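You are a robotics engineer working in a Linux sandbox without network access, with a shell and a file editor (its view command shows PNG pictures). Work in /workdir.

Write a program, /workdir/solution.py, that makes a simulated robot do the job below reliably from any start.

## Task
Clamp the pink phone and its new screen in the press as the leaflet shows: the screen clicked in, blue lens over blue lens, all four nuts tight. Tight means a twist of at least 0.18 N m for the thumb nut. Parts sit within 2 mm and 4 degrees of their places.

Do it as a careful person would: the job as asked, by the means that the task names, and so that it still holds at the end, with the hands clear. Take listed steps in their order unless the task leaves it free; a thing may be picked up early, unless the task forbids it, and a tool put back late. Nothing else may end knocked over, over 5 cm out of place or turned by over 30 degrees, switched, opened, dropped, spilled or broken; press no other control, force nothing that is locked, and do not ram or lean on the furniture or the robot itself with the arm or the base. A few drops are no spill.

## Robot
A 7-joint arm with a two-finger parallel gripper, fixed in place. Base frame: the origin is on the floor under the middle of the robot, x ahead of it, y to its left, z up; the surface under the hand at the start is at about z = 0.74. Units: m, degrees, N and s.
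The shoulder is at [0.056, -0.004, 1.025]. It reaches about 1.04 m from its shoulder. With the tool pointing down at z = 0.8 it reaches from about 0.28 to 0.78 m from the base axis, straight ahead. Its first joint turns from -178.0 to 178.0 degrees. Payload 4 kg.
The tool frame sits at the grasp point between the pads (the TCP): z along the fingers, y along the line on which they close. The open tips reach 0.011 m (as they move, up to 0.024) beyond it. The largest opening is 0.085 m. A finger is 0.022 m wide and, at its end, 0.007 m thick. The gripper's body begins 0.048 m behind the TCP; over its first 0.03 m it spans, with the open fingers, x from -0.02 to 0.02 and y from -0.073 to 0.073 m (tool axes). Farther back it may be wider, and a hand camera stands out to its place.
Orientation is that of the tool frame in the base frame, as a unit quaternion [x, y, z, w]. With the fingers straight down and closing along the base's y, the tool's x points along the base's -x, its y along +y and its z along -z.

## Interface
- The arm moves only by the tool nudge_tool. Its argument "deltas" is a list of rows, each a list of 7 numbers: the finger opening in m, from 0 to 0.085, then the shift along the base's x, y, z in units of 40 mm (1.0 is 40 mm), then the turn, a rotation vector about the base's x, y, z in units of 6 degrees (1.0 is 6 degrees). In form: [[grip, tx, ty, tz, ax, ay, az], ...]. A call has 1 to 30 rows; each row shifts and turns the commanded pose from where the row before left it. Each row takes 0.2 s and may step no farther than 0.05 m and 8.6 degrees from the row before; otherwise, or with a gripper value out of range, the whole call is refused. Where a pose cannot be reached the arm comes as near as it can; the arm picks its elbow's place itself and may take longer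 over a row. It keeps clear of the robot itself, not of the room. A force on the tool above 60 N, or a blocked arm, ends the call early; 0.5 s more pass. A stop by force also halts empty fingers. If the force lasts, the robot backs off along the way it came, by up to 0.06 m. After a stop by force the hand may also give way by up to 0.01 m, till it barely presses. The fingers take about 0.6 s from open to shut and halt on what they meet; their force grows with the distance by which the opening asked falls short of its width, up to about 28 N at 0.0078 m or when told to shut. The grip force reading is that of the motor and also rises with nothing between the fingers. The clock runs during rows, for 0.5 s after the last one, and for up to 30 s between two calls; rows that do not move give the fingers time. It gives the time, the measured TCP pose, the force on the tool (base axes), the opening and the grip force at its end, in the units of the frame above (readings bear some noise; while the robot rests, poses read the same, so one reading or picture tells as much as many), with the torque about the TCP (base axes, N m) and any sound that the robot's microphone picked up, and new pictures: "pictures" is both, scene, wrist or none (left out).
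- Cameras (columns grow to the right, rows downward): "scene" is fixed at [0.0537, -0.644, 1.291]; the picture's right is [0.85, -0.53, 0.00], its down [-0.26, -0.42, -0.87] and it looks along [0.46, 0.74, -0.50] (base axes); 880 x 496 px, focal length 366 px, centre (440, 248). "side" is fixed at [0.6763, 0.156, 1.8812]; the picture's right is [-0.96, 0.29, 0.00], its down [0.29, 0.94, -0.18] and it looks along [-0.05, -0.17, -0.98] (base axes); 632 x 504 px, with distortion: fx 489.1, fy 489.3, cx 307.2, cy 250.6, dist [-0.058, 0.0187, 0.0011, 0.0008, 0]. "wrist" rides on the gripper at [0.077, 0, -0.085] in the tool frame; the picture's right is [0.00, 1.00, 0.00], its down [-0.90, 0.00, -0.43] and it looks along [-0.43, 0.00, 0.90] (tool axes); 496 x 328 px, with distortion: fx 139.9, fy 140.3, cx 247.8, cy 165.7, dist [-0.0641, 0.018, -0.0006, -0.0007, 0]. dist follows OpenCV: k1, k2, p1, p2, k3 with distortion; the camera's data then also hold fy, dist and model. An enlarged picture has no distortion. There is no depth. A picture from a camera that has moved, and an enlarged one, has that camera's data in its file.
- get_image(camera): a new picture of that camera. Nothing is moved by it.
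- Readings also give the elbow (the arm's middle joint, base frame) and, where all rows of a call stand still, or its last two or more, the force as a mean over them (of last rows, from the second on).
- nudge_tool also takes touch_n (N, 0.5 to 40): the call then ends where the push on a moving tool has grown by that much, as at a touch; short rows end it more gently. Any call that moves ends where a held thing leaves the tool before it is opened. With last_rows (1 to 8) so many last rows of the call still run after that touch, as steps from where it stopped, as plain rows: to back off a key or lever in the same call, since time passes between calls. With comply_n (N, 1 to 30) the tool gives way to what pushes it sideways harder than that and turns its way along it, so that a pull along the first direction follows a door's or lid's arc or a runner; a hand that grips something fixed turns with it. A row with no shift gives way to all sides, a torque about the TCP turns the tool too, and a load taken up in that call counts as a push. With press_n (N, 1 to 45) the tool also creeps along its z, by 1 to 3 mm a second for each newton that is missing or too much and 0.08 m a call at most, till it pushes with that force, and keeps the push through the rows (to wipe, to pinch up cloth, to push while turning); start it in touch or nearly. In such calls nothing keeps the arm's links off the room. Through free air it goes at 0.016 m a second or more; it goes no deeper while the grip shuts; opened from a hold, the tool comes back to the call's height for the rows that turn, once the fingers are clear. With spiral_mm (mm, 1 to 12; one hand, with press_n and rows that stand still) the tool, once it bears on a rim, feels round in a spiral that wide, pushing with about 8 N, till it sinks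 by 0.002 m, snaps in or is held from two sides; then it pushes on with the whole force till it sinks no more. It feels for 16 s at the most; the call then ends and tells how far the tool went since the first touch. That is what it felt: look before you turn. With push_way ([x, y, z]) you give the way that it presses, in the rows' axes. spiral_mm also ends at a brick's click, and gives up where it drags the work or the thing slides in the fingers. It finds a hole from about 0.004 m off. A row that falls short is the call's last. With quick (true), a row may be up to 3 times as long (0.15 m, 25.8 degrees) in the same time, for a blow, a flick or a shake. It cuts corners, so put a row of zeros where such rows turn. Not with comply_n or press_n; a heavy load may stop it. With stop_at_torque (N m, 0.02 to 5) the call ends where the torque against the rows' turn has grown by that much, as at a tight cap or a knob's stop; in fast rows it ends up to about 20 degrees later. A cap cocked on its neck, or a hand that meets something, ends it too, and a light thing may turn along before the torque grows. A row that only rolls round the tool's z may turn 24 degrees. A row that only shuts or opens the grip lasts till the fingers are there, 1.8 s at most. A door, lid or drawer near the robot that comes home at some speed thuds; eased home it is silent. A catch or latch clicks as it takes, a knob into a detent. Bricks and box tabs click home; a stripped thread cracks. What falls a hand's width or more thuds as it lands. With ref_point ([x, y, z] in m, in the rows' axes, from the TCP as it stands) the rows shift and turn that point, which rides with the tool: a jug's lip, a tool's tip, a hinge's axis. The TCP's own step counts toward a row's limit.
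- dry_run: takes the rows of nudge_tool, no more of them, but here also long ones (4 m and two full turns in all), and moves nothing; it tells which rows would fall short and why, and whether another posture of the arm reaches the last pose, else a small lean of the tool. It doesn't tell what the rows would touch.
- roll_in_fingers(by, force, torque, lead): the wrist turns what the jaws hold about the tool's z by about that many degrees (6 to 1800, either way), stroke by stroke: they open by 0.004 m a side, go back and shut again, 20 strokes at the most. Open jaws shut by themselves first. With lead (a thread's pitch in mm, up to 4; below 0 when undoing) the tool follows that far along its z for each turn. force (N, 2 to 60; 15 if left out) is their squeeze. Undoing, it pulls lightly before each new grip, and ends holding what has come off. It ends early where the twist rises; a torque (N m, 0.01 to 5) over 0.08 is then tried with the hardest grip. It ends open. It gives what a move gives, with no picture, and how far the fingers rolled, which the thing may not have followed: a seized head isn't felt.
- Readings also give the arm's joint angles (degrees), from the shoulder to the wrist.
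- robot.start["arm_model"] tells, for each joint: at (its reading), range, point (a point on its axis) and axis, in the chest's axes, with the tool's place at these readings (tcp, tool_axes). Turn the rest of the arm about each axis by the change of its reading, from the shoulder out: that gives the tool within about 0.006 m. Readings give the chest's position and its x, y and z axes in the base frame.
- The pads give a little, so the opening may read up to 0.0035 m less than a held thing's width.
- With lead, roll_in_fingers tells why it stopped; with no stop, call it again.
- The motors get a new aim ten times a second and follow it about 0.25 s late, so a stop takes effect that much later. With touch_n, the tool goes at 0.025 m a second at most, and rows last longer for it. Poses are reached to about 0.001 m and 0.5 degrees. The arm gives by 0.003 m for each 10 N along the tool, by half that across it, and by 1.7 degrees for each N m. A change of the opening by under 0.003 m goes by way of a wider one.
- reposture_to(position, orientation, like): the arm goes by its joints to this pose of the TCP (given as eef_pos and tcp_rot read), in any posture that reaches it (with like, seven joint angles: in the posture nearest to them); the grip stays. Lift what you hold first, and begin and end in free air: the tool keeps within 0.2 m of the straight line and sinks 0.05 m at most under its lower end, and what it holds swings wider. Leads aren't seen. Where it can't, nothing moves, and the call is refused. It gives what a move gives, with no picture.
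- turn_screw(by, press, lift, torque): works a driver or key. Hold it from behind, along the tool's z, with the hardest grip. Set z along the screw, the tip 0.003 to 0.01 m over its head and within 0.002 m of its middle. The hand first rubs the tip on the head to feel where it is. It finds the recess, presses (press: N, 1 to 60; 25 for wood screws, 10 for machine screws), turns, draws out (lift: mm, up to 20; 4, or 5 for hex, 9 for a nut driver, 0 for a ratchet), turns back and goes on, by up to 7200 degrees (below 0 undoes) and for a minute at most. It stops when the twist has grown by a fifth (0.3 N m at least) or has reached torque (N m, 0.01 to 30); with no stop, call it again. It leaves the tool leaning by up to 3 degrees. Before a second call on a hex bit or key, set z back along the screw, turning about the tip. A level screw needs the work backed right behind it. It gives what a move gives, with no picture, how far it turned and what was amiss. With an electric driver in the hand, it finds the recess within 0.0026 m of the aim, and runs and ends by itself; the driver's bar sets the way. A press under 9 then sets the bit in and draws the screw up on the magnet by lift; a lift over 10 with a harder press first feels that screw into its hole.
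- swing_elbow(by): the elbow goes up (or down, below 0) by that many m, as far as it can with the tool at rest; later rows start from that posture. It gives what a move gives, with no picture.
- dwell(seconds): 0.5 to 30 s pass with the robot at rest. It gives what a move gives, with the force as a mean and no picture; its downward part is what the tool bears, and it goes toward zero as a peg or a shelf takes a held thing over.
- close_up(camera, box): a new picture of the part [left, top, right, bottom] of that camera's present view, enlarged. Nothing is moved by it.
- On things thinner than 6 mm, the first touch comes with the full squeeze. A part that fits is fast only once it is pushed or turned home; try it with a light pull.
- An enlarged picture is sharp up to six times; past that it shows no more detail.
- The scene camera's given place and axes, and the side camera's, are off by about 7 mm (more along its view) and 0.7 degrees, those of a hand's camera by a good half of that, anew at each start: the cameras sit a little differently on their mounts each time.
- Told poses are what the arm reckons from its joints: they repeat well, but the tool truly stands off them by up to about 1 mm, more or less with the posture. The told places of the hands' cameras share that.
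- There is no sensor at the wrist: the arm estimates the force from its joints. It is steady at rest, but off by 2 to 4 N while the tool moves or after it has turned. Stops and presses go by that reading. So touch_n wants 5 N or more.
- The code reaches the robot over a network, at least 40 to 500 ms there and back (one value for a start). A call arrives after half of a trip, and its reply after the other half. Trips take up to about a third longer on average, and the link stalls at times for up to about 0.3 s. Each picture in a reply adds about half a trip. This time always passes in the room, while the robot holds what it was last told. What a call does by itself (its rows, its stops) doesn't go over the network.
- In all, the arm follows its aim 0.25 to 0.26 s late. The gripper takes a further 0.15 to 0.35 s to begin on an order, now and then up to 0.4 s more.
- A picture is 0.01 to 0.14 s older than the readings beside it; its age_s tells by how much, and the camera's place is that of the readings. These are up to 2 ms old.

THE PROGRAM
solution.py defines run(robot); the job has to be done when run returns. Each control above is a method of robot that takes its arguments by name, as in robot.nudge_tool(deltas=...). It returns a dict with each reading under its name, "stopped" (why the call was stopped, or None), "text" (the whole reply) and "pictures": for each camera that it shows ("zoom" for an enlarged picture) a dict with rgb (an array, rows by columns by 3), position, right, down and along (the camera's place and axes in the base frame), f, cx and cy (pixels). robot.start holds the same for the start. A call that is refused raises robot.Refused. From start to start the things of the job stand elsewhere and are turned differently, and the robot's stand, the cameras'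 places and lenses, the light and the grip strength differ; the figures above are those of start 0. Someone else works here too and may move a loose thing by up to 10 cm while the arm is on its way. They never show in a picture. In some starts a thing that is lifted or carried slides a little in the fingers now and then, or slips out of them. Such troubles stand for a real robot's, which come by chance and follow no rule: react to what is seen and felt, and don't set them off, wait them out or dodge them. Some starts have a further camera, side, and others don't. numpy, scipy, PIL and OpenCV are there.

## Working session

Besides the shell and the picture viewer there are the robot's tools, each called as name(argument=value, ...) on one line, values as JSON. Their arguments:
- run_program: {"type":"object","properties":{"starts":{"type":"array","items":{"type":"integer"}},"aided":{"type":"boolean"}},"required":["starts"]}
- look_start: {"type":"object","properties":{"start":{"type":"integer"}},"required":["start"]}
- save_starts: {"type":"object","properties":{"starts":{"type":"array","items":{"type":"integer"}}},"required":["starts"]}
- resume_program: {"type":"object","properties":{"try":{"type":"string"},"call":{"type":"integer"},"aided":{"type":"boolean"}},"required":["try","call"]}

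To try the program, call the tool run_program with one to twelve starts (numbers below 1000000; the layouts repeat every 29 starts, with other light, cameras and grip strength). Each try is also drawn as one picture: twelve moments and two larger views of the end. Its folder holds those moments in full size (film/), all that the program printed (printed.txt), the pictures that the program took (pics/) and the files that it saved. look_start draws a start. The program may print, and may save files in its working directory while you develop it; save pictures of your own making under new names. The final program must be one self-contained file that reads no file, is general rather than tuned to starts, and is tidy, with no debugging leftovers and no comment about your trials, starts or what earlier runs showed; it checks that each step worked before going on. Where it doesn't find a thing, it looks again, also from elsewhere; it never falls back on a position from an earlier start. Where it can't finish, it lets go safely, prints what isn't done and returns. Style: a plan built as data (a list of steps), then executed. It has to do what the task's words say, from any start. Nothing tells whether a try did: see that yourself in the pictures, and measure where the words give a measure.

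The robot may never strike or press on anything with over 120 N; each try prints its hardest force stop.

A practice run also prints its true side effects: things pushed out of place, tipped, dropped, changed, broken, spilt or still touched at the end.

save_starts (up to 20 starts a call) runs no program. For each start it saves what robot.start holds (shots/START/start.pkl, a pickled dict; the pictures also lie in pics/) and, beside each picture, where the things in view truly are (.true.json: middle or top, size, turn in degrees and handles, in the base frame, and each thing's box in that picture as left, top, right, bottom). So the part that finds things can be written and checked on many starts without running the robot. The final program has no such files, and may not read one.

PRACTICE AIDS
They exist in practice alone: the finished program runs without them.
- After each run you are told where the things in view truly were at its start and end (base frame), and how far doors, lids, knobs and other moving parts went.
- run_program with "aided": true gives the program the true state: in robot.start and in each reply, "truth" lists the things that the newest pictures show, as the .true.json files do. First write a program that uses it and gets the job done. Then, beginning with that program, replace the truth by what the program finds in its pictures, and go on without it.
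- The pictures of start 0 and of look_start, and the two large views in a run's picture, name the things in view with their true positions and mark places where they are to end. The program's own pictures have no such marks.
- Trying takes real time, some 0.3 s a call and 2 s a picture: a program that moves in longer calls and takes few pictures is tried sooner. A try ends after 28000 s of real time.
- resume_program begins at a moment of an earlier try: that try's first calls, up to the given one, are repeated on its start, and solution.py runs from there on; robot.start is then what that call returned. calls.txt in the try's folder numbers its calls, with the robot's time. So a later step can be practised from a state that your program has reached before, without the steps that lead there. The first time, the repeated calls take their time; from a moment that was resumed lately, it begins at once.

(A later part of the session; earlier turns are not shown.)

run_program(starts=[93,94,95,96,97,98,99,100,101,116], aided=true)

```text
start 93: the program ran to its end; ended at 1694 s after 1101 calls; force stops 0; side effects: none; picture: runs/028_start93/film.png
truly, at the start (base frame, m): end stop middle [0.328, -0.077, 0.752], turned 8.0 degrees; end stop middle [0.723, 0.557, 0.752], turned -43.0 degrees; silicone bed middle [0.46, 0.34, 0.754], turned -104.0 degrees; pink phone body middle [0.545, 0.319, 0.755], turned -104.0 degrees; pressing pad middle [0.541, -0.186, 0.754], turned -96.0 degrees; pressure plate middle [0.629, -0.194, 0.755], turned -96.0 degrees; cross bar middle [0.695, -0.201, 0.756], turned -96.0 degrees; cross bar middle [0.742, -0.205, 0.756], turned -96.0 degrees; white phone screen middle [0.631, 0.298, 0.752], turned -104.0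 degrees; thumb nut middle [0.532, 0.009, 0.747], turned -13.0 degrees; thumb nut middle [0.535, 0.063, 0.747], turned 139.0 degrees; thumb nut middle [0.413, 0.138, 0.747], turned -103.0 degrees; thumb nut middle [0.429, -0.132, 0.747], turned -156.0 degrees; phone parts board middle [0.545, 0.319, 0.745], turned -104.0 degrees; screen press leaflet middle [0.833, 0.163, 0.873], turned -87.0 degrees; press parts board middle [0.629, -0.194, 0.745], turned -96.0 degrees
truly, at the end (base frame, m): end stop middle [0.64, -0.001, 0.766], turned -90.0 degrees; end stop middle [0.64, 0.142, 0.766], turned 91.0 degrees; silicone bed middle [0.641, 0.07, 0.757], turned -90.0 degrees; pink phone body middle [0.641, 0.07, 0.764], turned -90.0 degrees; pressing pad middle [0.641, 0.07, 0.773], turned 90.0 degrees; pressure plate middle [0.644, 0.222, 0.75], turned 8.0 degrees; cross bar middle [0.695, -0.201, 0.756], turned -96.0 degrees; cross bar middle [0.742, -0.205, 0.756], turned -96.0 degrees; white phone screen middle [0.641, 0.07, 0.768], turned -90.0 degrees; thumb nut middle [0.532, 0.009, 0.747], turned -13.0 degrees; thumb nut middle [0.535, 0.063, 0.747], turned 139.0 degrees; thumb nut middle [0.413, 0.138, 0.747], turned -103.0 degrees; thumb nut middle [0.429, -0.132, 0.747], turned -156.0 degrees; phone parts board middle [0.546, 0.322, 0.745], turned -103.0 degrees
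DONE
real 214s cpu 43s
stop ['end stop#0']
plate []
@480 lay on the plate: the pressure plate is not where it was seen
@559 lay on the plate: the pressure plate is not where it was seen
@666 lay on the plate: the pressure plate is not where it was seen
@745 lay on the plate: the pressure plate is not where it was seen
@824 lay on the plate: the pressure plate is not where it was seen
@903 lay on the plate: the pressure plate is not where it was seen
@982 lay on the plate: the pressure plate is not where it was seen
@1061 lay on the plate: the pressure plate is not where it was seen
FAILED at 7

start 94: the program ran to its end; ended at 1933 s after 1209 calls; force stops 0; side effects: none; picture: runs/028_start94/film.png
truly, at the start (base frame, m): end stop middle [0.782, -0.198, 0.752], turned 178.0 degrees; end stop middle [0.713, 0.57, 0.752], turned 2.0 degrees; silicone bed middle [0.497, 0.405, 0.754], turned -93.0 degrees; pink phone body middle [0.585, 0.4, 0.755], turned -93.0 degrees; pressing pad middle [0.484, -0.085, 0.754], turned -91.0 degrees; pressure plate middle [0.572, -0.087, 0.755], turned -91.0 degrees; cross bar middle [0.638, -0.088, 0.756], turned -91.0 degrees; cross bar middle [0.686, -0.089, 0.756], turned -91.0 degrees; white phone screen middle [0.673, 0.396, 0.752], turned -93.0 degrees; thumb nut middle [0.396, 0.085, 0.747], turned -74.0 degrees; thumb nut middle [0.519, 0.169, 0.747], turned -49.0 degrees; thumb nut middle [0.743, 0.25, 0.747], turned -103.0 degrees; thumb nut middle [0.716, 0.039, 0.747], turned -142.0 degrees; phone parts board middle [0.585, 0.4, 0.745], turned -93.0 degrees
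truly, at the end (base frame, m): end stop middle [0.64, 0.099, 0.766], turned -91.0 degrees; end stop middle [0.64, 0.242, 0.766], turned 91.0 degrees; silicone bed middle [0.64, 0.17, 0.757], turned -90.0 degrees; pink phone body middle [0.641, 0.171, 0.764], turned -90.0 degrees; pressing pad middle [0.64, 0.17, 0.773], turned 90.0 degrees; pressure plate middle [0.628, 0.024, 0.744], turned 2.0 degrees; cross bar middle [0.638, -0.088, 0.756], turned -91.0 degrees; cross bar middle [0.686, -0.089, 0.756], turned -91.0 degrees; white phone screen middle [0.641, 0.171, 0.768], turned -90.0 degrees; thumb nut middle [0.396, 0.085, 0.747], turned -74.0 degrees; thumb nut middle [0.519, 0.169, 0.747], turned -49.0 degrees; thumb nut middle [0.743, 0.25, 0.747], turned -103.0 degrees; thumb nut middle [0.716, 0.039, 0.747], turned -142.0 degrees; phone parts board middle [0.585, 0.4, 0.745], turned -93.0 degrees
DONE
real 225s cpu 41s
stop []
plate []
@444 lay on the plate: the pressure plate is not where it was seen
@523 lay on the plate: the pressure plate is not where it was seen
@602 lay on the plate: the pressure plate is not where it was seen
@720 lay on the plate: the pressure plate cannot be reached
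@838 lay on the plate: the pressure plate is not where it was seen
@1011 lay on the plate: the pressure plate is not where it was seen
@1090 lay on the plate: the pressure plate is not where it was seen
@1169 lay on the plate: the pressure plate is not where it was seen
FAILED at 7

start 95: the program ran to its end; ended at 2674 s after 1630 calls; force stops 0; side effects: none; picture: runs/028_start95/film.png
truly, at the start (base frame, m): end stop middle [0.703, -0.26, 0.752], turned -44.0 degrees; end stop middle [0.655, 0.543, 0.752], turned -58.0 degrees; silicone bed middle [0.541, 0.382, 0.754], turned -83.0 degrees; pink phone body middle [0.628, 0.392, 0.755], turned -83.0 degrees; pressing pad middle [0.544, -0.063, 0.754], turned -97.0 degrees; pressure plate middle [0.631, -0.074, 0.755], turned -97.0 degrees; cross bar middle [0.697, -0.082, 0.756], turned -97.0 degrees; cross bar middle [0.744, -0.088, 0.756], turned -97.0 degrees; white phone screen middle [0.716, 0.403, 0.752], turned -83.0 degrees; thumb nut middle [0.451, 0.493, 0.747], turned 30.0 degrees; thumb nut middle [0.485, 0.164, 0.747], turned -34.0 degrees; thumb nut middle [0.417, 0.368, 0.747], turned 167.0 degrees; thumb nut middle [0.456, 0.047, 0.747], turned 106.0 degrees; press parts board middle [0.631, -0.074, 0.745], turned -97.0 degrees
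truly, at the end (base frame, m): end stop middle [0.64, 0.099, 0.766], turned -91.0 degrees; end stop middle [0.64, 0.242, 0.766], turned 90.0 degrees; silicone bed middle [0.64, 0.171, 0.757], turned -90.0 degrees; pink phone body middle [0.641, 0.171, 0.764], turned -90.0 degrees; pressing pad middle [0.641, 0.171, 0.773], turned 90.0 degrees; pressure plate middle [0.642, 0.322, 0.75], turned 9.0 degrees; cross bar middle [0.697, -0.082, 0.756], turned -97.0 degrees; cross bar middle [0.744, -0.088, 0.756], turned -97.0 degrees; white phone screen middle [0.641, 0.171, 0.768], turned -90.0 degrees; thumb nut middle [0.451, 0.493, 0.747], turned 30.0 degrees; thumb nut middle [0.485, 0.164, 0.747], turned -34.0 degrees; thumb nut middle [0.417, 0.368, 0.747], turned 167.0 degrees; thumb nut middle [0.456, 0.047, 0.747], turned 106.0 degrees; phone parts board middle [0.629, 0.396, 0.745], turned -83.0 degrees
DONE
real 224s cpu 40s
mess stop failed the arm stopped short (stopped in row 1: the held thing left
stop []
plate []
@565 lay on the plate: the pressure plate is not where it was seen
@821 lay on the plate: the pressure plate cannot be taken upright
@940 lay on the plate: the pressure plate is not where it was seen
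@1114 lay on the plate: the pressure plate is not where it was seen
@1233 lay on the plate: the pressure plate is not where it was seen
@1352 lay on the plate: the pressure plate is not where it was seen
@1471 lay on the plate: the pressure plate is not where it was seen
@1590 lay on the plate: the pressure plate is not where it was seen
FAILED at 7

start 96: the program ran to its end; ended at 2874 s after 2358 calls; force stops 0; side effects: none; picture: runs/028_start96/film.png
truly, at the start (base frame, m): end stop middle [0.635, -0.358, 0.752], turned 65.0 degrees; end stop middle [0.754, 0.397, 0.752], turned 177.0 degrees; silicone bed middle [0.486, 0.32, 0.754], turned -91.0 degrees; pink phone body middle [0.574, 0.318, 0.755], turned -91.0 degrees; pressing pad middle [0.526, -0.215, 0.754], turned -82.0 degrees; pressure plate middle [0.614, -0.203, 0.755], turned -82.0 degrees; cross bar middle [0.679, -0.194, 0.756], turned -82.0 degrees; cross bar middle [0.727, -0.188, 0.756], turned -82.0 degrees; white phone screen middle [0.662, 0.317, 0.752], turned -91.0 degrees; thumb nut middle [0.44, 0.131, 0.747], turned 77.0 degrees; thumb nut middle [0.526, 0.191, 0.747], turned 31.0 degrees; thumb nut middle [0.499, 0.051, 0.747], turned 53.0 degrees; thumb nut middle [0.728, 0.202, 0.747], turned -131.0 degrees; phone parts board middle [0.574, 0.318, 0.745], turned -91.0 degrees
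truly, at the end (base frame, m): end stop middle [0.64, -0.002, 0.766], turned -90.0 degrees; end stop middle [0.64, 0.142, 0.766], turned 90.0 degrees; silicone bed middle [0.641, 0.07, 0.757], turned -90.0 degrees; pink phone body middle [0.641, 0.071, 0.764], turned -90.0 degrees; pressing pad middle [0.64, 0.07, 0.773], turned 90.0 degrees; pressure plate middle [0.64, -0.083, 0.744], turned 1.0 degrees; cross bar middle [0.679, -0.195, 0.756], turned -82.0 degrees; cross bar middle [0.727, -0.188, 0.756], turned -82.0 degrees; white phone screen middle [0.641, 0.071, 0.768], turned -90.0 degrees; thumb nut middle [0.44, 0.131, 0.747], turned 77.0 degrees; thumb nut middle [0.526, 0.191, 0.747], turned 31.0 degrees; thumb nut middle [0.499, 0.051, 0.747], turned 53.0 degrees; thumb nut middle [0.728, 0.202, 0.747], turned -131.0 degrees; phone parts board middle [0.574, 0.318, 0.745], turned -91.0 degrees
DONE
real 211s cpu 41s
stop ['end stop#1']
@263 lay in the bed: the silicone bed does not sit in its place
plate []
@673 lay on the plate: the pressure plate cannot be taken upright
@908 lay on the plate: the pressure plate cannot be taken upright
@1143 lay on the plate: the pressure plate cannot be taken upright
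@1378 lay on the plate: the pressure plate cannot be taken upright
@1613 lay on the plate: the pressure plate cannot be taken upright
@1848 lay on the plate: the pressure plate cannot be taken upright
@2083 lay on the plate: the pressure plate cannot be taken upright
@2318 lay on the plate: the pressure plate cannot be taken upright
FAILED at 7

start 97: the program ran to its end; ended at 3754 s after 2393 calls; force stops 0; side effects: none; picture: runs/028_start97/film.png
truly, at the start (base frame, m): end stop middle [0.72, -0.244, 0.752], turned -80.0 degrees; end stop middle [0.747, 0.553, 0.752], turned 11.0 degrees; silicone bed middle [0.531, 0.393, 0.754], turned -88.0 degrees; pink phone body middle [0.619, 0.396, 0.755], turned -88.0 degrees; pressing pad middle [0.549, -0.071, 0.754], turned -91.0 degrees; pressure plate middle [0.637, -0.071, 0.755], turned -91.0 degrees; cross bar middle [0.703, -0.072, 0.756], turned -91.0 degrees; cross bar middle [0.751, -0.072, 0.756], turned -91.0 degrees; white phone screen middle [0.706, 0.399, 0.752], turned -88.0 degrees; thumb nut middle [0.446, 0.245, 0.747], turned -118.0 degrees; thumb nut middle [0.369, 0.333, 0.747], turned 10.0 degrees; thumb nut middle [0.438, -0.023, 0.747], turned 46.0 degrees; thumb nut middle [0.738, 0.055, 0.747], turned -75.0 degrees
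truly, at the end (base frame, m): end stop middle [0.64, 0.098, 0.766], turned -90.0 degrees; end stop middle [0.64, 0.242, 0.766], turned 91.0 degrees; silicone bed middle [0.64, 0.17, 0.757], turned -90.0 degrees; pink phone body middle [0.64, 0.17, 0.764], turned -90.0 degrees; pressing pad middle [0.64, 0.17, 0.772], turned 90.0 degrees; pressure plate middle [0.641, 0.172, 0.781], turned 89.0 degrees; cross bar middle [0.703, -0.072, 0.756], turned -91.0 degrees; cross bar middle [0.751, -0.072, 0.756], turned -91.0 degrees; white phone screen middle [0.64, 0.17, 0.768], turned -90.0 degrees; thumb nut middle [0.446, 0.245, 0.747], turned -118.0 degrees; thumb nut middle [0.369, 0.333, 0.747], turned 10.0 degrees; thumb nut middle [0.438, -0.023, 0.747], turned 46.0 degrees; thumb nut middle [0.738, 0.055, 0.747], turned -75.0 degrees; phone parts board middle [0.619, 0.396, 0.745], turned -88.0 degrees
DONE
real 207s cpu 39s
mess stop failed the arm stopped short (stopped in row 13: the held thing lef
stop []
plate []
@743 lay on the plate: the pressure plate does not sit in its place
@992 lay on the plate: the pressure plate does not sit in its place
@1254 lay on the plate: the pressure plate does not sit in its place
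@1658 lay on the plate: the pressure plate does not sit in its place
@1924 lay on the plate: the pressure plate does not sit in its place
@2198 lay on the plate: the pressure plate does not sit in its place
@2353 lay on the plate: the pressure plate is not in the fingers
FAILED at 7

start 98: the program ran to its end; ended at 3496 s after 2349 calls; force stops 0; side effects: none; picture: runs/028_start98/film.png
truly, at the start (base frame, m): end stop middle [0.575, -0.316, 0.752], turned -150.0 degrees; end stop middle [0.708, 0.539, 0.752], turned -88.0 degrees; silicone bed middle [0.542, 0.355, 0.754], turned -90.0 degrees; pink phone body middle [0.63, 0.355, 0.755], turned -90.0 degrees; pressing pad middle [0.537, -0.111, 0.754], turned -94.0 degrees; pressure plate middle [0.625, -0.117, 0.755], turned -94.0 degrees; cross bar middle [0.691, -0.121, 0.756], turned -94.0 degrees; cross bar middle [0.739, -0.124, 0.756], turned -94.0 degrees; white phone screen middle [0.718, 0.355, 0.752], turned -90.0 degrees; thumb nut middle [0.463, 0.125, 0.747], turned -145.0 degrees; thumb nut middle [0.518, 0.063, 0.747], turned 49.0 degrees; thumb nut middle [0.387, 0.396, 0.747], turned -160.0 degrees; thumb nut middle [0.459, 0.306, 0.747], turned 84.0 degrees; press parts board middle [0.625, -0.117, 0.745], turned -94.0 degrees
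truly, at the end (base frame, m): end stop middle [0.64, 0.049, 0.766], turned -91.0 degrees; end stop middle [0.64, 0.192, 0.766], turned 90.0 degrees; silicone bed middle [0.641, 0.121, 0.757], turned -90.0 degrees; pink phone body middle [0.641, 0.121, 0.764], turned -90.0 degrees; pressing pad middle [0.641, 0.121, 0.773], turned 90.0 degrees; pressure plate middle [0.633, 0.27, 0.747], turned -1.0 degrees; cross bar middle [0.691, -0.121, 0.756], turned -94.0 degrees; cross bar middle [0.739, -0.124, 0.756], turned -94.0 degrees; white phone screen middle [0.641, 0.121, 0.768], turned -90.0 degrees; thumb nut middle [0.463, 0.125, 0.747], turned -145.0 degrees; thumb nut middle [0.518, 0.063, 0.747], turned 49.0 degrees; thumb nut middle [0.387, 0.396, 0.747], turned -160.0 degrees; thumb nut middle [0.459, 0.306, 0.747], turned 84.0 degrees; phone parts board middle [0.632, 0.359, 0.745], turned -90.0 degrees
DONE
real 233s cpu 41s
stop ['end stop#1']
plate []
@664 lay on the plate: the pressure plate cannot be taken upright
@899 lay on the plate: the pressure plate cannot be taken upright
@1134 lay on the plate: the pressure plate cannot be taken upright
@1369 lay on the plate: the pressure plate cannot be taken upright
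@1604 lay on the plate: the pressure plate cannot be taken upright
@1839 lay on the plate: the pressure plate cannot be taken upright
@2074 lay on the plate: the pressure plate cannot be taken upright
@2309 lay on the plate: the pressure plate cannot be taken upright
FAILED at 7

start 99: the program ran to its end; ended at 1621 s after 994 calls; force stops 0; side effects: none; picture: runs/028_start99/film.png
truly, at the start (base frame, m): end stop middle [0.679, -0.309, 0.752], turned 73.0 degrees; end stop middle [0.548, 0.476, 0.752], turned 31.0 degrees; silicone bed middle [0.548, 0.319, 0.754], turned -90.0 degrees; pink phone body middle [0.636, 0.319, 0.755], turned -90.0 degrees; pressing pad middle [0.453, -0.108, 0.754], turned -107.0 degrees; pressure plate middle [0.537, -0.134, 0.755], turned -107.0 degrees; cross bar middle [0.6, -0.154, 0.756], turned -107.0 degrees; cross bar middle [0.645, -0.168, 0.756], turned -107.0 degrees; white phone screen middle [0.724, 0.319, 0.752], turned -90.0 degrees; thumb nut middle [0.379, 0.214, 0.747], turned -92.0 degrees; thumb nut middle [0.542, 0.089, 0.747], turned -113.0 degrees; thumb nut middle [0.749, -0.1, 0.747], turned 104.0 degrees; thumb nut middle [0.751, 0.193, 0.747], turned 105.0 degrees; press parts board middle [0.537, -0.134, 0.745], turned -107.0 degrees
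truly, at the end (base frame, m): end stop middle [0.64, 0.142, 0.766], turned 90.0 degrees; end stop middle [0.641, -0.001, 0.766], turned -91.0 degrees; silicone bed middle [0.64, 0.071, 0.757], turned -90.0 degrees; pink phone body middle [0.641, 0.071, 0.764], turned -90.0 degrees; pressing pad middle [0.641, 0.071, 0.773], turned -89.0 degrees; pressure plate middle [0.624, -0.073, 0.755], turned 178.0 degrees; cross bar middle [0.593, -0.153, 0.756], turned -109.0 degrees; cross bar middle [0.64, -0.167, 0.756], turned -107.0 degrees; white phone screen middle [0.641, 0.071, 0.768], turned -90.0 degrees; thumb nut middle [0.379, 0.214, 0.747], turned -92.0 degrees; thumb nut middle [0.542, 0.089, 0.747], turned -113.0 degrees; thumb nut middle [0.749, -0.1, 0.747], turned 104.0 degrees; thumb nut middle [0.751, 0.193, 0.747], turned 105.0 degrees; phone parts board middle [0.636, 0.319, 0.745], turned -90.0 degrees
DONE
real 228s cpu 43s
stop []
plate []
@371 lay on the plate: the pressure plate cannot be reached
@411 lay on the plate: the pressure plate cannot be reached
@451 lay on the plate: the pressure plate cannot be reached
@594 lay on the plate: the pressure plate cannot be reached
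@654 lay on the plate: the pressure plate is not in the fingers
@806 lay on the plate: the pressure plate cannot be reached
@914 lay on the plate: the pressure plate is not in the fingers
@954 lay on the plate: the pressure plate cannot be reached
FAILED at 7

start 100: the program ran to its end; ended at 2995 s after 2298 calls; force stops 0; side effects: none; picture: runs/028_start100/film.png
truly, at the start (base frame, m): end stop middle [0.74, -0.366, 0.752], turned 160.0 degrees; end stop middle [0.873, 0.451, 0.752], turned 15.0 degrees; silicone bed middle [0.462, 0.279, 0.754], turned -62.0 degrees; pink phone body middle [0.54, 0.32, 0.755], turned -62.0 degrees; pressing pad middle [0.542, -0.173, 0.754], turned -89.0 degrees; pressure plate middle [0.63, -0.172, 0.755], turned -89.0 degrees; cross bar middle [0.696, -0.171, 0.756], turned -89.0 degrees; cross bar middle [0.744, -0.17, 0.756], turned -89.0 degrees; white phone screen middle [0.618, 0.361, 0.752], turned -62.0 degrees; thumb nut middle [0.37, 0.038, 0.747], turned 122.0 degrees; thumb nut middle [0.741, 0.099, 0.747], turned 170.0 degrees; thumb nut middle [0.546, 0.019, 0.747], turned -167.0 degrees; thumb nut middle [0.742, 0.014, 0.747], turned -79.0 degrees; press parts board middle [0.63, -0.172, 0.745], turned -89.0 degrees
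truly, at the end (base frame, m): end stop middle [0.641, -0.001, 0.766], turned -91.0 degrees; end stop middle [0.64, 0.142, 0.766], turned 90.0 degrees; silicone bed middle [0.641, 0.071, 0.757], turned -90.0 degrees; pink phone body middle [0.641, 0.071, 0.764], turned -90.0 degrees; pressing pad middle [0.641, 0.07, 0.773], turned 90.0 degrees; pressure plate middle [0.646, 0.223, 0.744], turned 2.0 degrees; cross bar middle [0.696, -0.171, 0.756], turned -89.0 degrees; cross bar middle [0.744, -0.17, 0.756], turned -89.0 degrees; white phone screen middle [0.641, 0.071, 0.768], turned -90.0 degrees; thumb nut middle [0.37, 0.038, 0.747], turned 122.0 degrees; thumb nut middle [0.741, 0.099, 0.747], turned 170.0 degrees; thumb nut middle [0.546, 0.019, 0.747], turned -167.0 degrees; thumb nut middle [0.742, 0.014, 0.747], turned -79.0 degrees; phone parts board middle [0.54, 0.32, 0.745], turned -62.0 degrees
DONE
real 227s cpu 42s
stop []
@111 set the first end stop: the end stop is not in the fingers
plate []
@613 lay on the plate: the pressure plate cannot be taken upright
@848 lay on the plate: the pressure plate cannot be taken upright
@1083 lay on the plate: the pressure plate cannot be taken upright
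@1318 lay on the plate: the pressure plate cannot be taken upright
@1553 lay on the plate: the pressure plate cannot be taken upright
@1788 lay on the plate: the pressure plate cannot be taken upright
@2023 lay on the plate: the pressure plate cannot be taken upright
@2258 lay on the plate: the pressure plate cannot be taken upright
FAILED at 7

start 101: the program ran to its end; ended at 2411 s after 1496 calls; force stops 0; side effects: none; picture: runs/028_start101/film.png
truly, at the start (base frame, m): end stop middle [0.617, -0.203, 0.752], turned -2.0 degrees; end stop middle [0.712, 0.571, 0.752], turned -67.0 degrees; silicone bed middle [0.476, 0.372, 0.754], turned -84.0 degrees; pink phone body middle [0.563, 0.381, 0.755], turned -84.0 degrees; pressing pad middle [0.456, -0.03, 0.754], turned -96.0 degrees; pressure plate middle [0.544, -0.04, 0.755], turned -96.0 degrees; cross bar middle [0.609, -0.047, 0.756], turned -96.0 degrees; cross bar middle [0.657, -0.052, 0.756], turned -96.0 degrees; white phone screen middle [0.651, 0.39, 0.752], turned -84.0 degrees; thumb nut middle [0.537, 0.539, 0.747], turned 156.0 degrees; thumb nut middle [0.415, 0.16, 0.747], turned 134.0 degrees; thumb nut middle [0.735, 0.189, 0.747], turned 11.0 degrees; thumb nut middle [0.729, 0.108, 0.747], turned 108.0 degrees; press parts board middle [0.544, -0.04, 0.745], turned -96.0 degrees
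truly, at the end (base frame, m): end stop middle [0.64, 0.098, 0.766], turned -90.0 degrees; end stop middle [0.64, 0.241, 0.766], turned 90.0 degrees; silicone bed middle [0.641, 0.17, 0.757], turned -90.0 degrees; pink phone body middle [0.641, 0.17, 0.764], turned -90.0 degrees; pressing pad middle [0.64, 0.169, 0.773], turned -90.0 degrees; pressure plate middle [0.656, 0.318, 0.75], turned -179.0 degrees; cross bar middle [0.609, -0.047, 0.756], turned -96.0 degrees; cross bar middle [0.657, -0.052, 0.756], turned -96.0 degrees; white phone screen middle [0.641, 0.17, 0.768], turned -90.0 degrees; thumb nut middle [0.537, 0.539, 0.747], turned 156.0 degrees; thumb nut middle [0.415, 0.16, 0.747], turned 134.0 degrees; thumb nut middle [0.735, 0.189, 0.747], turned 11.0 degrees; thumb nut middle [0.729, 0.108, 0.747], turned 108.0 degrees; phone parts board middle [0.565, 0.384, 0.745], turned -83.0 degrees
DONE
real 232s cpu 42s
stop ['end stop#0']
plate []
@485 lay on the plate: the pressure plate is not where it was seen
@727 lay on the plate: the pressure plate cannot be taken upright
@806 lay on the plate: the pressure plate is not where it was seen
@885 lay on the plate: the pressure plate is not where it was seen
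@1003 lay on the plate: the pressure plate is not where it was seen
@1259 lay on the plate: the pressure plate cannot be taken upright
@1338 lay on the plate: the pressure plate is not where it was seen
@1456 lay on the plate: the pressure plate is not where it was seen
FAILED at 7

start 116: the program ran to its end; ended at 2804 s after 1878 calls; force stops 0; side effects: none; picture: runs/028_start116/film.png
truly, at the start (base frame, m): end stop middle [0.837, -0.378, 0.752], turned -176.0 degrees; end stop middle [0.651, 0.386, 0.752], turned 97.0 degrees; silicone bed middle [0.478, 0.146, 0.754], turned -74.0 degrees; pink phone body middle [0.563, 0.17, 0.755], turned -74.0 degrees; pressing pad middle [0.539, -0.3, 0.754], turned -88.0 degrees; pressure plate middle [0.627, -0.297, 0.755], turned -88.0 degrees; cross bar middle [0.693, -0.295, 0.756], turned -88.0 degrees; cross bar middle [0.741, -0.293, 0.756], turned -88.0 degrees; white phone screen middle [0.647, 0.195, 0.752], turned -74.0 degrees; thumb nut middle [0.748, 0.015, 0.747], turned 57.0 degrees; thumb nut middle [0.451, -0.18, 0.747], turned -130.0 degrees; thumb nut middle [0.76, 0.089, 0.747], turned 87.0 degrees; thumb nut middle [0.732, -0.159, 0.747], turned -105.0 degrees; press parts board middle [0.627, -0.297, 0.745], turned -88.0 degrees
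truly, at the end (base frame, m): end stop middle [0.64, 0.042, 0.766], turned 90.0 degrees; end stop middle [0.64, -0.102, 0.766], turned -90.0 degrees; silicone bed middle [0.64, -0.03, 0.757], turned 90.0 degrees; pink phone body middle [0.641, -0.031, 0.764], turned -90.0 degrees; pressing pad middle [0.641, -0.031, 0.772], turned -90.0 degrees; pressure plate middle [0.64, -0.029, 0.78], turned -90.0 degrees; cross bar middle [0.64, -0.065, 0.789], turned 0.0 degrees; cross bar middle [0.64, 0.007, 0.789], turned 0.0 degrees; white phone screen middle [0.641, -0.031, 0.768], turned -90.0 degrees; thumb nut middle [0.687, -0.066, 0.806], turned -156.0 degrees; thumb nut middle [0.687, 0.006, 0.806], turned -66.0 degrees; thumb nut middle [0.593, -0.066, 0.806], turned 22.0 degrees; thumb nut middle [0.593, 0.006, 0.806], turned -113.0 degrees; screen press leaflet middle [0.889, -0.03, 0.873], turned -90.0 degrees; phone parts board middle [0.563, 0.17, 0.745], turned -74.0 degrees; press parts board middle [0.627, -0.297, 0.745], turned -88.0 degrees
DONE
real 212s cpu 39s
stop ['end stop#1']
@167 set the first end stop: the end stop is not in the fingers
plate []
@859 lay on the plate: the pressure plate cannot be taken upright
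@1045 lay on the plate: the pressure plate is not in the fingers
@1212 lay on the plate: the pressure plate does not sit in its place
bar []
nut ['thumb nut#4']
ALL DONE
```

```bash
cd /workdir/runs; awk '/== 7/{f=1} f' 028_start100/trace.txt | cut -c1-200 | head -60
```

```text
== 7 lay on the plate
 > drag_clear <pressure plate [641.1 217.4 748.6] yaw 1.0 tilt 0.0 q 0.95*1.00>
419 nudge delta=1 t=652.8 p=[0.3433,0.3883,1.0873] F=[2.4,0.7,1.6] w=0.0405 j=[38,17,-20,80,5,74,95]  
420 nudge delta=22 t=658.6 p=[0.6405,0.2179,0.8198] F=[0.2,0.5,0.6] w=0.0407 j=[29,54,18,64,-17,64,-9]  
421 nudge delta=1 t=659.5 p=[0.6412,0.2169,0.8079] F=[0.5,-0.5,0.8] w=0.0407 j=[28,55,18,64,-17,63,-9]  
422 nudge delta=1 t=660.4 p=[0.641,0.2172,0.8079] F=[0.5,-0.8,-0.1] w=0.0407 j=[28,55,18,64,-17,63,-9]  
 > locate <pressure plate [641.1 217.4 748.6] yaw 1.0 tilt 0.0 q 0.95*1.00>
423 close_up [140, 86, 353, 227]
   m054 remeasure pressure plate fit=1.00 all=1.00 looks=1.00 d=[-0.2 -0.1 -0.1] r=[ 0.  -0.   0.1] true-seen=[ 0.  -0.3 -0.5] tilt 0
424 nudge delta=3 t=661.9 p=[0.6406,0.2175,0.847] F=[0.2,0.0,0.5] w=0.0407 j=[29,53,18,62,-16,67,-10]  
425 nudge delta=4 t=663.3 p=[0.6013,0.2661,0.8472] F=[0.2,-1.2,1.2] w=0.0407 j=[36,50,20,67,-17,65,-14]  
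426 nudge delta=1 t=664.2 p=[0.6013,0.2664,0.8472] F=[0.9,-0.4,-0.3] w=0.0407 j=[36,50,20,67,-17,65,-14]  
427 close_up [180, 45, 401, 191]
428 nudge delta=4 t=665.9 p=[0.5753,0.1934,0.8477] F=[0.4,-0.2,0.7] w=0.0407 j=[31,44,19,81,-16,58,-7]  
429 nudge delta=1 t=666.7 p=[0.5751,0.193,0.8473] F=[-0.3,-1.4,1.3] w=0.0407 j=[31,44,19,81,-16,58,-7]  
430 close_up [101, 10, 350, 175]
431 nudge delta=4 t=668.4 p=[0.643,0.1549,0.8469] F=[0.5,-0.1,0.9] w=0.0407 j=[24,50,19,67,-16,65,-3]  
432 nudge delta=1 t=669.3 p=[0.6427,0.1547,0.8472] F=[-0.3,-0.9,1.1] w=0.0407 j=[24,50,19,67,-16,65,-3]  
433 close_up [103, 85, 293, 210]
434 nudge delta=4 t=671.0 p=[0.6409,0.2178,0.8473] F=[1.1,-0.3,0.7] w=0.0407 j=[29,53,19,62,-16,68,-10]  
   m055 study 4 views cpu 1 <pressure plate [641.  217.4 748.7] yaw 1.0 tilt 0.1 q 1.00*1.00> true-seen=[-0.  -0.4 -0.7] tilt 0
435 nudge delta=3 t=673.7 p=[0.6409,0.2174,0.8474] F=[0.7,-0.8,1.2] w=0.0 j=[29,53,19,62,-16,68,-10]  
436 nudge delta=14 touch=10 t=677.9 p=[0.6412,0.2175,0.7802] F=[-0.5,1.2,-0.5] w=0.0 j=[29,58,19,65,-18,60,-8]  
437 nudge delta=17 touch=6 t=681.4 p=[0.6413,0.2169,0.7722] F=[-0.7,-0.6,1.2] w=0.0 j=[29,58,18,65,-18,59,-8] row 14: TOUCH 
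438 nudge delta=8 touch=6 t=683.2 p=[0.6413,0.2169,0.7722] F=[-0.4,0.5,-0.3] w=0.0 j=[29,58,18,65,-18,59,-8] row 5: TOUCH 
439 nudge delta=1 t=684.0 p=[0.6414,0.217,0.7722] F=[-0.6,0.5,1.4] w=0.0 j=[29,58,18,65,-18,59,-8]  
440 nudge delta=11 t=686.9 p=[0.6513,0.2344,0.772] F=[-2.0,-2.9,3.9] w=0.0 j=[29,60,19,61,-18,62,-10]  
441 nudge delta=7 t=689.7 p=[0.6506,0.235,0.8003] F=[-0.7,-0.2,-1.6] w=0.0 j=[30,58,19,60,-18,65,-10]  
 < drag_clear True
 > pick <pressure plate [651.3 234.4 748.7] yaw 1.0 tilt 0.1 q 0.95*1.00> <grip h0 l0.0 t0.0 a0.0>
442 nudge delta=2 t=690.8 p=[0.6508,0.2345,0.8209] F=[0.4,1.0,-1.3] w=0.0728 j=[30,56,19,59,-17,67,-11]  
443 nudge delta=2 t=691.8 p=[0.6519,0.2344,0.8207] F=[0.5,0.3,-1.1] w=0.0728 j=[29,57,19,59,-17,67,-11]  
444 nudge delta=2 t=693.0 p=[0.6519,0.2342,0.7958] F=[-0.9,0.5,0.3] w=0.0728 j=[29,58,18,60,-18,64,-10]  
445 nudge delta=1 t=693.9 p=[0.652,0.2343,0.7962] F=[-1.1,0.5,-0.1] w=0.0728 j=[29,58,18,60,-18,64,-10]  
 > locate <pressure plate [651.3 234.4 748.7] yaw 1.0 tilt 0.1 q 0.95*1.00>
446 close_up [134, 86, 359, 235]
   m056 remeasure pressure plate fit=1.00 all=1.00 looks=1.00 d=[ -8.9 -13.1  -0.5] r=[-0.  -0.1  0.1] true-seen=[ 1.3 -0.2 -0.2] tilt 0
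447 nudge delta=3 t=695.5 p=[0.6512,0.2345,0.8364] F=[0.7,0.5,-1.2] w=0.0728 j=[29,56,19,58,-17,68,-11]  
448 nudge delta=4 t=696.9 p=[0.6108,0.2822,0.8362] F=[2.0,0.1,-0.2] w=0.0728 j=[36,53,19,63,-16,66,-16]  
449 nudge delta=1 t=697.8 p=[0.6108,0.2825,0.8363] F=[2.0,-0.4,0.0] w=0.0728 j=[35,53,19,63,-16,66,-16]  
450 close_up [176, 40, 410, 195]
451 nudge delta=4 t=699.5 p=[0.5863,0.2092,0.8362] F=[0.8,0.1,0.4] w=0.0728 j=[32,47,20,78,-17,58,-8]  
452 nudge delta=1 t=700.4 p=[0.5864,0.2095,0.8361] F=[1.0,-1.2,-1.1] w=0.0728 j=[32,47,20,78,-17,58,-8]  
453 close_up [91, 5, 355, 180]
454 nudge delta=4 t=702.1 p=[0.6549,0.172,0.8355] F=[-0.9,-0.8,0.0] w=0.0728 j=[24,53,19,63,-17,66,-5]  
455 nudge delta=1 t=702.9 p=[0.6546,0.1721,0.8357] F=[0.6,-1.0,-1.3] w=0.0728 j=[25,53,19,63,-17,66,-5]  
456 close_up [97, 86, 294, 216]
457 nudge delta=4 t=704.6 p=[0.6513,0.2345,0.8352] F=[-0.8,0.2,0.9] w=0.0728 j=[29,56,19,58,-17,69,-11]  
   m057 study 4 views cpu 1 <pressure plate [643.7 221.4 748.5] yaw 1.2 tilt 0.2 q 1.00*1.00> true-seen=[ 0.3 -0.4 -0.5] tilt 0
 < pick False
 > drag_clear <pressure plate [643.7 221.4 748.5] yaw 1.2 tilt 0.2 q 0.95*1.00>
458 nudge delta=1 t=707.5 p=[0.6512,0.2345,0.8356] F=[-0.9,0.5,0.9] w=0.0396 j=[29,56,19,58,-17,69,-11]  
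459 nudge delta=2 t=708.5 p=[0.643,0.2216,0.8204] F=[0.3,-0.1,-0.7] w=0.04 j=[29,55,18,63,-17,65,-10]  
460 nudge delta=1 t=709.4 p=[0.6435,0.2216,0.8062] F=[1.1,-2.0,1.0] w=0.0396 j=[29,56,18,63,-17,63,-9]  
461 nudge delta=1 t=710.2 p=[0.6435,0.2217,0.8067] F=[0.6,-1.2,-0.7] w=0.0396 j=[29,56,18,63,-17,63,-9]  
 > locate <pressure plate [643.7 221.4 748.5] yaw 1.2 tilt 0.2 q 0.95*1.00>
462 close_up [140, 86, 354, 228]
   m058 remeasure pressure plate fit=1.00 all=1.00 looks=1.00 d=[-0.5 -0.1 -0.2] r=[-0. -0.  0.] true-seen=[ 0.7 -0.3 -0.3] tilt 0
463 nudge delta=3 t=711.7 p=[0.6435,0.2222,0.8474] F=[1.5,-1.5,-0.9] w=0.04 j=[29,53,19,61,-16,68,-10]  
464 nudge delta=4 t=713.2 p=[0.6026,0.271,0.8475] F=[-0.8,-1.3,-0.9] w=0.04 j=[35,51,18,66,-16,65,-15]  
```

```bash
cd /workdir/runs; awk '/== 7/{f=1} f' 028_start93/trace.txt | cut -c1-200 | head -30;  awk '/== mess plate/{f=1} f' 028_start93/trace.txt | grep -E "pressure plate" | cut -c1-200 | head -12
```

```text
== 7 lay on the plate
 > drag_clear <pressure plate [637.  214.8 752.6] yaw -0.1 tilt 11.7 q 0.94*1.00>
442 nudge delta=1 t=705.7 p=[0.3442,0.3879,1.0869] F=[-0.4,-1.5,-1.9] w=0.0396 j=[41,17,-16,80,4,74,96]  
443 nudge delta=22 t=711.4 p=[0.6353,0.2151,0.8202] F=[1.6,0.4,0.0] w=0.0396 j=[30,54,21,65,-19,64,-8]  
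444 nudge delta=1 t=712.2 p=[0.6359,0.2151,0.8122] F=[1.0,0.1,-0.8] w=0.0396 j=[30,55,21,66,-19,63,-8]  
445 nudge delta=1 t=713.0 p=[0.6358,0.2151,0.8124] F=[1.2,0.7,-0.2] w=0.0396 j=[30,55,21,66,-19,63,-8]  
 > locate <pressure plate [637.  214.8 752.6] yaw -0.1 tilt 11.7 q 0.94*1.00>
446 close_up [137, 91, 352, 233]
   m055 remeasure pressure plate fit=1.00 all=1.00 looks=1.00 d=[-0.9  0.6  0.5] r=[-0.1 -0.1 -0. ] true-seen=[ 1.  -0.1 -0.4] tilt 11
447 nudge delta=3 t=714.4 p=[0.6356,0.2151,0.8525] F=[1.2,1.0,-0.7] w=0.0396 j=[30,52,21,64,-18,68,-9]  
448 nudge delta=4 t=716.5 p=[0.5962,0.2636,0.8506] F=[0.6,1.0,0.6] w=0.0396 j=[36,50,21,68,-18,65,-14]  
449 nudge delta=1 t=718.0 p=[0.5963,0.2637,0.852] F=[0.5,0.6,-0.7] w=0.0396 j=[37,50,23,68,-19,65,-14]  
450 close_up [175, 47, 400, 196]
451 nudge delta=4 t=719.5 p=[0.5697,0.1905,0.8515] F=[1.7,0.8,-0.2] w=0.0396 j=[33,43,22,82,-18,58,-6]  
452 nudge delta=1 t=720.3 p=[0.57,0.1905,0.8514] F=[1.2,0.9,-0.3] w=0.0396 j=[33,43,22,82,-18,58,-7]  
453 close_up [94, 12, 348, 181]
454 nudge delta=4 t=721.7 p=[0.638,0.1515,0.8521] F=[0.4,1.0,-0.1] w=0.0396 j=[25,50,21,68,-18,65,-3]  
455 nudge delta=1 t=722.5 p=[0.6378,0.1515,0.8516] F=[0.8,0.1,0.1] w=0.0396 j=[25,50,21,68,-18,65,-3]  
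456 close_up [100, 90, 291, 216]
457 nudge delta=4 t=723.9 p=[0.6355,0.2145,0.8507] F=[1.0,1.1,-0.8] w=0.0396 j=[30,52,21,64,-18,68,-9]  
   m056 study 4 views cpu 1 <pressure plate [636.6 215.6 753.5] yaw -0.2 tilt 11.1 q 1.00*1.00> true-seen=[ 0.3 -0.3 -0.6] tilt 11
458 nudge delta=3 t=726.8 p=[0.6356,0.2143,0.8515] F=[0.3,0.4,-0.3] w=0.0 j=[30,52,21,64,-18,68,-9]  
459 nudge delta=14 touch=10 t=730.2 p=[0.636,0.2146,0.7843] F=[1.1,0.0,-0.5] w=0.0 j=[30,57,21,67,-20,60,-8]  
460 nudge delta=17 touch=6 t=733.2 p=[0.636,0.2144,0.7776] F=[-0.4,-0.2,0.7] w=0.0 j=[30,57,21,67,-20,59,-7] row 12: TOUCH 
461 nudge delta=9 touch=6 t=735.0 p=[0.6361,0.2144,0.7776] F=[0.0,0.6,0.2] w=0.0 j=[30,57,21,67,-20,59,-8] row 6: TOUCH 
462 nudge delta=1 t=735.8 p=[0.6362,0.2145,0.7776] F=[-0.5,0.2,1.1] w=0.0 j=[30,57,21,67,-20,59,-8]  
463 nudge delta=18 t=739.9 p=[0.6549,0.2431,0.7819] F=[0.5,-5.0,8.2] w=0.0 j=[31,61,21,58,-20,64,-11]  
464 nudge delta=7 t=741.9 p=[0.6535,0.2451,0.8068] F=[0.7,-1.1,-0.7] w=0.0 j=[31,59,21,57,-20,67,-12]  
 < drag_clear True
 > pick <pressure plate [654.9 243.1 753.5] yaw -0.2 tilt 11.1 q 0.94*1.00> <grip h0 l0.0 t0.0 a0.0>
 > pick <pressure plate [ 628.9 -195.1  757.5] yaw 84.3 tilt 0.1 q 0.71*1.00> <grip h180 l0.0 t0.0 a0.0>
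 > locate <pressure plate [ 628.9 -195.1  757.5] yaw 84.3 tilt 0.1 q 0.71*1.00>
   m054 remeasure pressure plate fit=0.99 all=0.99 looks=1.00 d=[1.8 0.4 1.1] r=[-0.   0.1  0.3] true-seen=[ 0.3 -0.6  0.4] tilt 0
     <pressure plate [637.  214.8 752.6] yaw -0.1 tilt 11.7 q 0.94*1.00> true-seen=[0.  0.4 0.3] tilt 11
 > drag_clear <pressure plate [637.  214.8 752.6] yaw -0.1 tilt 11.7 q 0.94*1.00>
 > locate <pressure plate [637.  214.8 752.6] yaw -0.1 tilt 11.7 q 0.94*1.00>
   m055 remeasure pressure plate fit=1.00 all=1.00 looks=1.00 d=[-0.9  0.6  0.5] r=[-0.1 -0.1 -0. ] true-seen=[ 1.  -0.1 -0.4] tilt 11
   m056 study 4 views cpu 1 <pressure plate [636.6 215.6 753.5] yaw -0.2 tilt 11.1 q 1.00*1.00> true-seen=[ 0.3 -0.3 -0.6] tilt 11
 > pick <pressure plate [654.9 243.1 753.5] yaw -0.2 tilt 11.1 q 0.94*1.00> <grip h0 l0.0 t0.0 a0.0>
 > locate <pressure plate [654.9 243.1 753.5] yaw -0.2 tilt 11.1 q 0.94*1.00>
   m057 remeasure pressure plate fit=0.12 all=0.26 looks=0.90 d=[15.4 -9.4 -0.1] r=[ 0.  -0.   2.5] true-seen=[-31.3 -17.6   1.3] tilt 11
   m058 study 4 views cpu 13 <pressure plate [668.  227.8 766.1] yaw 2.9 tilt 42.4 q 0.39*1.00> true-seen=[-29.1  -8.1 -14.1] tilt 11
```

```bash
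cd /workdir/runs; awk '/== 3/{f=1} /== 4/{f=0} f' 028_start96/trace.txt | grep -v close_up | cut -c1-165 | awk '/line_up/{n++} n>=2' | head -48
```

```text
 < line_up [[639.9  70.5 774. ] 90.1]
 > line_up [[0. 0. 6.] 180.0] 0.0290
253 nudge delta=2 t=438.4 p=[0.64,0.0712,0.8025] F=[-1.2,0.1,-0.6] w=0.0588 j=[-3,53,-20,73,18,57,71]  
   m025 look_in_hand silicone bed fit=0.99 all=0.99 looks=1.00 d=[-0.7  0.3  0.2] r=[ 0.  -0.1  0. ] true-seen=[ 0.8 -0.9  0.5] tilt 1
   m026 look_in_hand silicone bed fit=0.99 all=0.99 looks=1.00 d=[-0.7  0.2  0.3] r=[ 0.  -0.1  0.1] true-seen=[ 0.7 -0.9  0.4] tilt 1
   m027 look_in_hand press fit=0.98 all=0.99 looks=1.00 d=[ 0.4 -0.   0.2] r=[-0.  0. -0.] 
 < line_up [[640.   70.7 773.9] 90.0]
255 nudge delta=1 touch=10 t=439.5 p=[0.64,0.0712,0.7997] F=[0.1,0.3,-1.2] w=0.0588 j=[-3,53,-19,74,18,57,71]  
256 nudge delta=1 t=440.3 p=[0.6404,0.0704,0.7997] F=[-0.4,-0.5,-2.1] w=0.0588 j=[-3,53,-19,73,18,58,71]  
257 nudge delta=1 t=441.1 p=[0.6397,0.0712,0.7993] F=[-0.3,-1.1,-1.9] w=0.0588 j=[-3,53,-19,74,18,57,70]  
258 nudge delta=1 t=441.9 p=[0.64,0.0706,0.7993] F=[-0.4,-0.6,-2.0] w=0.0588 j=[-3,53,-20,74,18,57,71]  
259 nudge delta=30 touch=6 t=448.3 p=[0.6407,0.0703,0.7736] F=[0.9,-2.1,0.3] w=0.0588 j=[-3,55,-19,74,19,54,70] row 29: TOUCH 
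260 nudge delta=4 touch=6 t=449.8 p=[0.6405,0.0703,0.7733] F=[0.3,0.4,4.8] w=0.0588 j=[-3,55,-19,75,19,53,70]  
 > let_go
261 nudge delta=3 t=451.8 p=[0.6401,0.0705,0.7733] F=[0.1,0.3,-0.1] w=0.07 j=[-3,55,-19,75,19,53,70]  
262 nudge delta=4 t=453.1 p=[0.6398,0.071,0.8049] F=[-0.4,0.1,-1.7] w=0.07 j=[-3,52,-19,73,18,57,71]  
 > lies_home <silicone bed [640.1  70.4 759.1] yaw 89.9 tilt 0.4 q 0.00*1.00> [[639.5  71.2 759.6] -90.0] 0.0020
 > seen_near <silicone bed [640.1  70.4 759.1] yaw 89.9 tilt 0.4 q 0.00*1.00> [[639.5  71.2 759.6] -90.0] 0.0080
   m028 remeasure silicone bed fit=0.00 all=1.00 looks=1.00 d=[-3.7  0.4  0.1] r=[ 0.  -0.1 -0.1] true-seen=[0.3 2.3 0.7] tilt 0
 < seen_near True
 < lies_home False
!! lay in the bed: the silicone bed does not sit in its place
 > recover
264 nudge delta=1 t=454.1 p=[0.6397,0.0709,0.8044] F=[-0.5,0.0,-1.4] w=0.07 j=[-3,53,-19,73,18,58,71]  
 > let_go
265 nudge delta=3 t=455.7 p=[0.6397,0.071,0.8044] F=[-0.5,-0.1,-1.7] w=0.0808 j=[-3,53,-19,73,18,58,71]  
266 nudge delta=4 t=457.1 p=[0.64,0.0705,0.8396] F=[-0.6,0.2,0.2] w=0.0808 j=[-3,50,-20,71,17,62,72]  
 > look_round
267 nudge delta=1 t=458.3 p=[0.64,0.0706,0.8394] F=[-0.5,0.4,0.4] w=0.0847 j=[-3,50,-20,71,17,62,72]  
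268 nudge delta=7 t=460.2 p=[0.6633,-0.0177,0.9572] F=[0.3,0.3,0.4] w=0.0847 j=[-16,39,-25,71,16,63,87]  
269 nudge delta=1 t=461.0 p=[0.6635,-0.0187,0.9571] F=[0.4,0.8,0.2] w=0.0847 j=[-16,39,-25,71,16,63,87]  
270 nudge delta=1 t=461.8 p=[0.6635,-0.0187,0.957] F=[0.4,0.9,0.2] w=0.0847 j=[-16,39,-25,71,16,63,87]  
272 nudge delta=1 t=462.8 p=[0.6635,-0.0187,0.957] F=[0.6,0.9,0.3] w=0.0847 j=[-16,39,-25,71,16,63,87]  
273 nudge delta=4 t=464.1 p=[0.5629,0.023,0.9564] F=[-0.5,0.0,0.7] w=0.0847 j=[-18,27,-28,93,15,53,86]  
274 nudge delta=1 t=464.9 p=[0.5632,0.0229,0.9568] F=[-0.6,0.1,0.3] w=0.0847 j=[-18,27,-28,93,15,54,87]  
275 nudge delta=1 t=465.7 p=[0.5632,0.0229,0.9567] F=[-0.3,-0.1,0.3] w=0.0847 j=[-18,27,-28,93,15,54,87]  
277 nudge delta=1 t=466.6 p=[0.5632,0.0229,0.9567] F=[-0.3,0.1,0.4] w=0.0847 j=[-18,27,-28,93,15,54,87]  
278 nudge delta=5 t=468.2 p=[0.6538,0.1047,0.9559] F=[-0.5,0.9,1.3] w=0.0847 j=[-5,40,-28,71,19,63,85]  
279 nudge delta=1 t=469.0 p=[0.654,0.105,0.9565] F=[-0.5,0.8,1.7] w=0.0847 j=[-5,40,-28,71,19,63,85]  
280 nudge delta=1 t=469.8 p=[0.654,0.105,0.9567] F=[-0.3,0.7,1.8] w=0.0847 j=[-5,40,-28,71,19,63,85]  
282 nudge delta=1 t=470.7 p=[0.6539,0.105,0.9565] F=[-0.4,0.5,1.6] w=0.0847 j=[-5,40,-28,71,19,63,85]  
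283 nudge delta=15 t=474.3 p=[0.3923,-0.3479,1.0868] F=[-0.6,1.3,0.7] w=0.0847 j=[-55,16,-10,80,1,73,98]  
284 nudge delta=1 t=475.1 p=[0.3925,-0.3474,1.087] F=[-0.7,1.2,1.1] w=0.0847 j=[-55,16,-10,81,1,73,98]  
285 nudge delta=1 t=475.9 p=[0.3925,-0.3474,1.087] F=[-0.8,1.1,1.3] w=0.0847 j=[-55,16,-10,81,1,73,98]  
286 nudge delta=2 t=476.9 p=[0.3925,-0.3474,1.0869] F=[-0.9,0.9,1.0] w=0.0847 j=[-55,16,-10,81,1,73,98]  
287 nudge delta=1 t=477.7 p=[0.3925,-0.3474,1.0869] F=[-0.7,0.9,1.1] w=0.0847 j=[-55,16,-10,81,1,73,98]  
289 nudge delta=6 t=479.6 p=[0.4917,-0.2126,1.0876] F=[-3.4,-0.3,0.2] w=0.0847 j=[-40,17,-18,80,5,74,95]  
290 nudge delta=1 t=480.4 p=[0.4912,-0.2124,1.0869] F=[-2.8,-0.4,0.6] w=0.0847 j=[-40,17,-18,80,5,74,95]  
```

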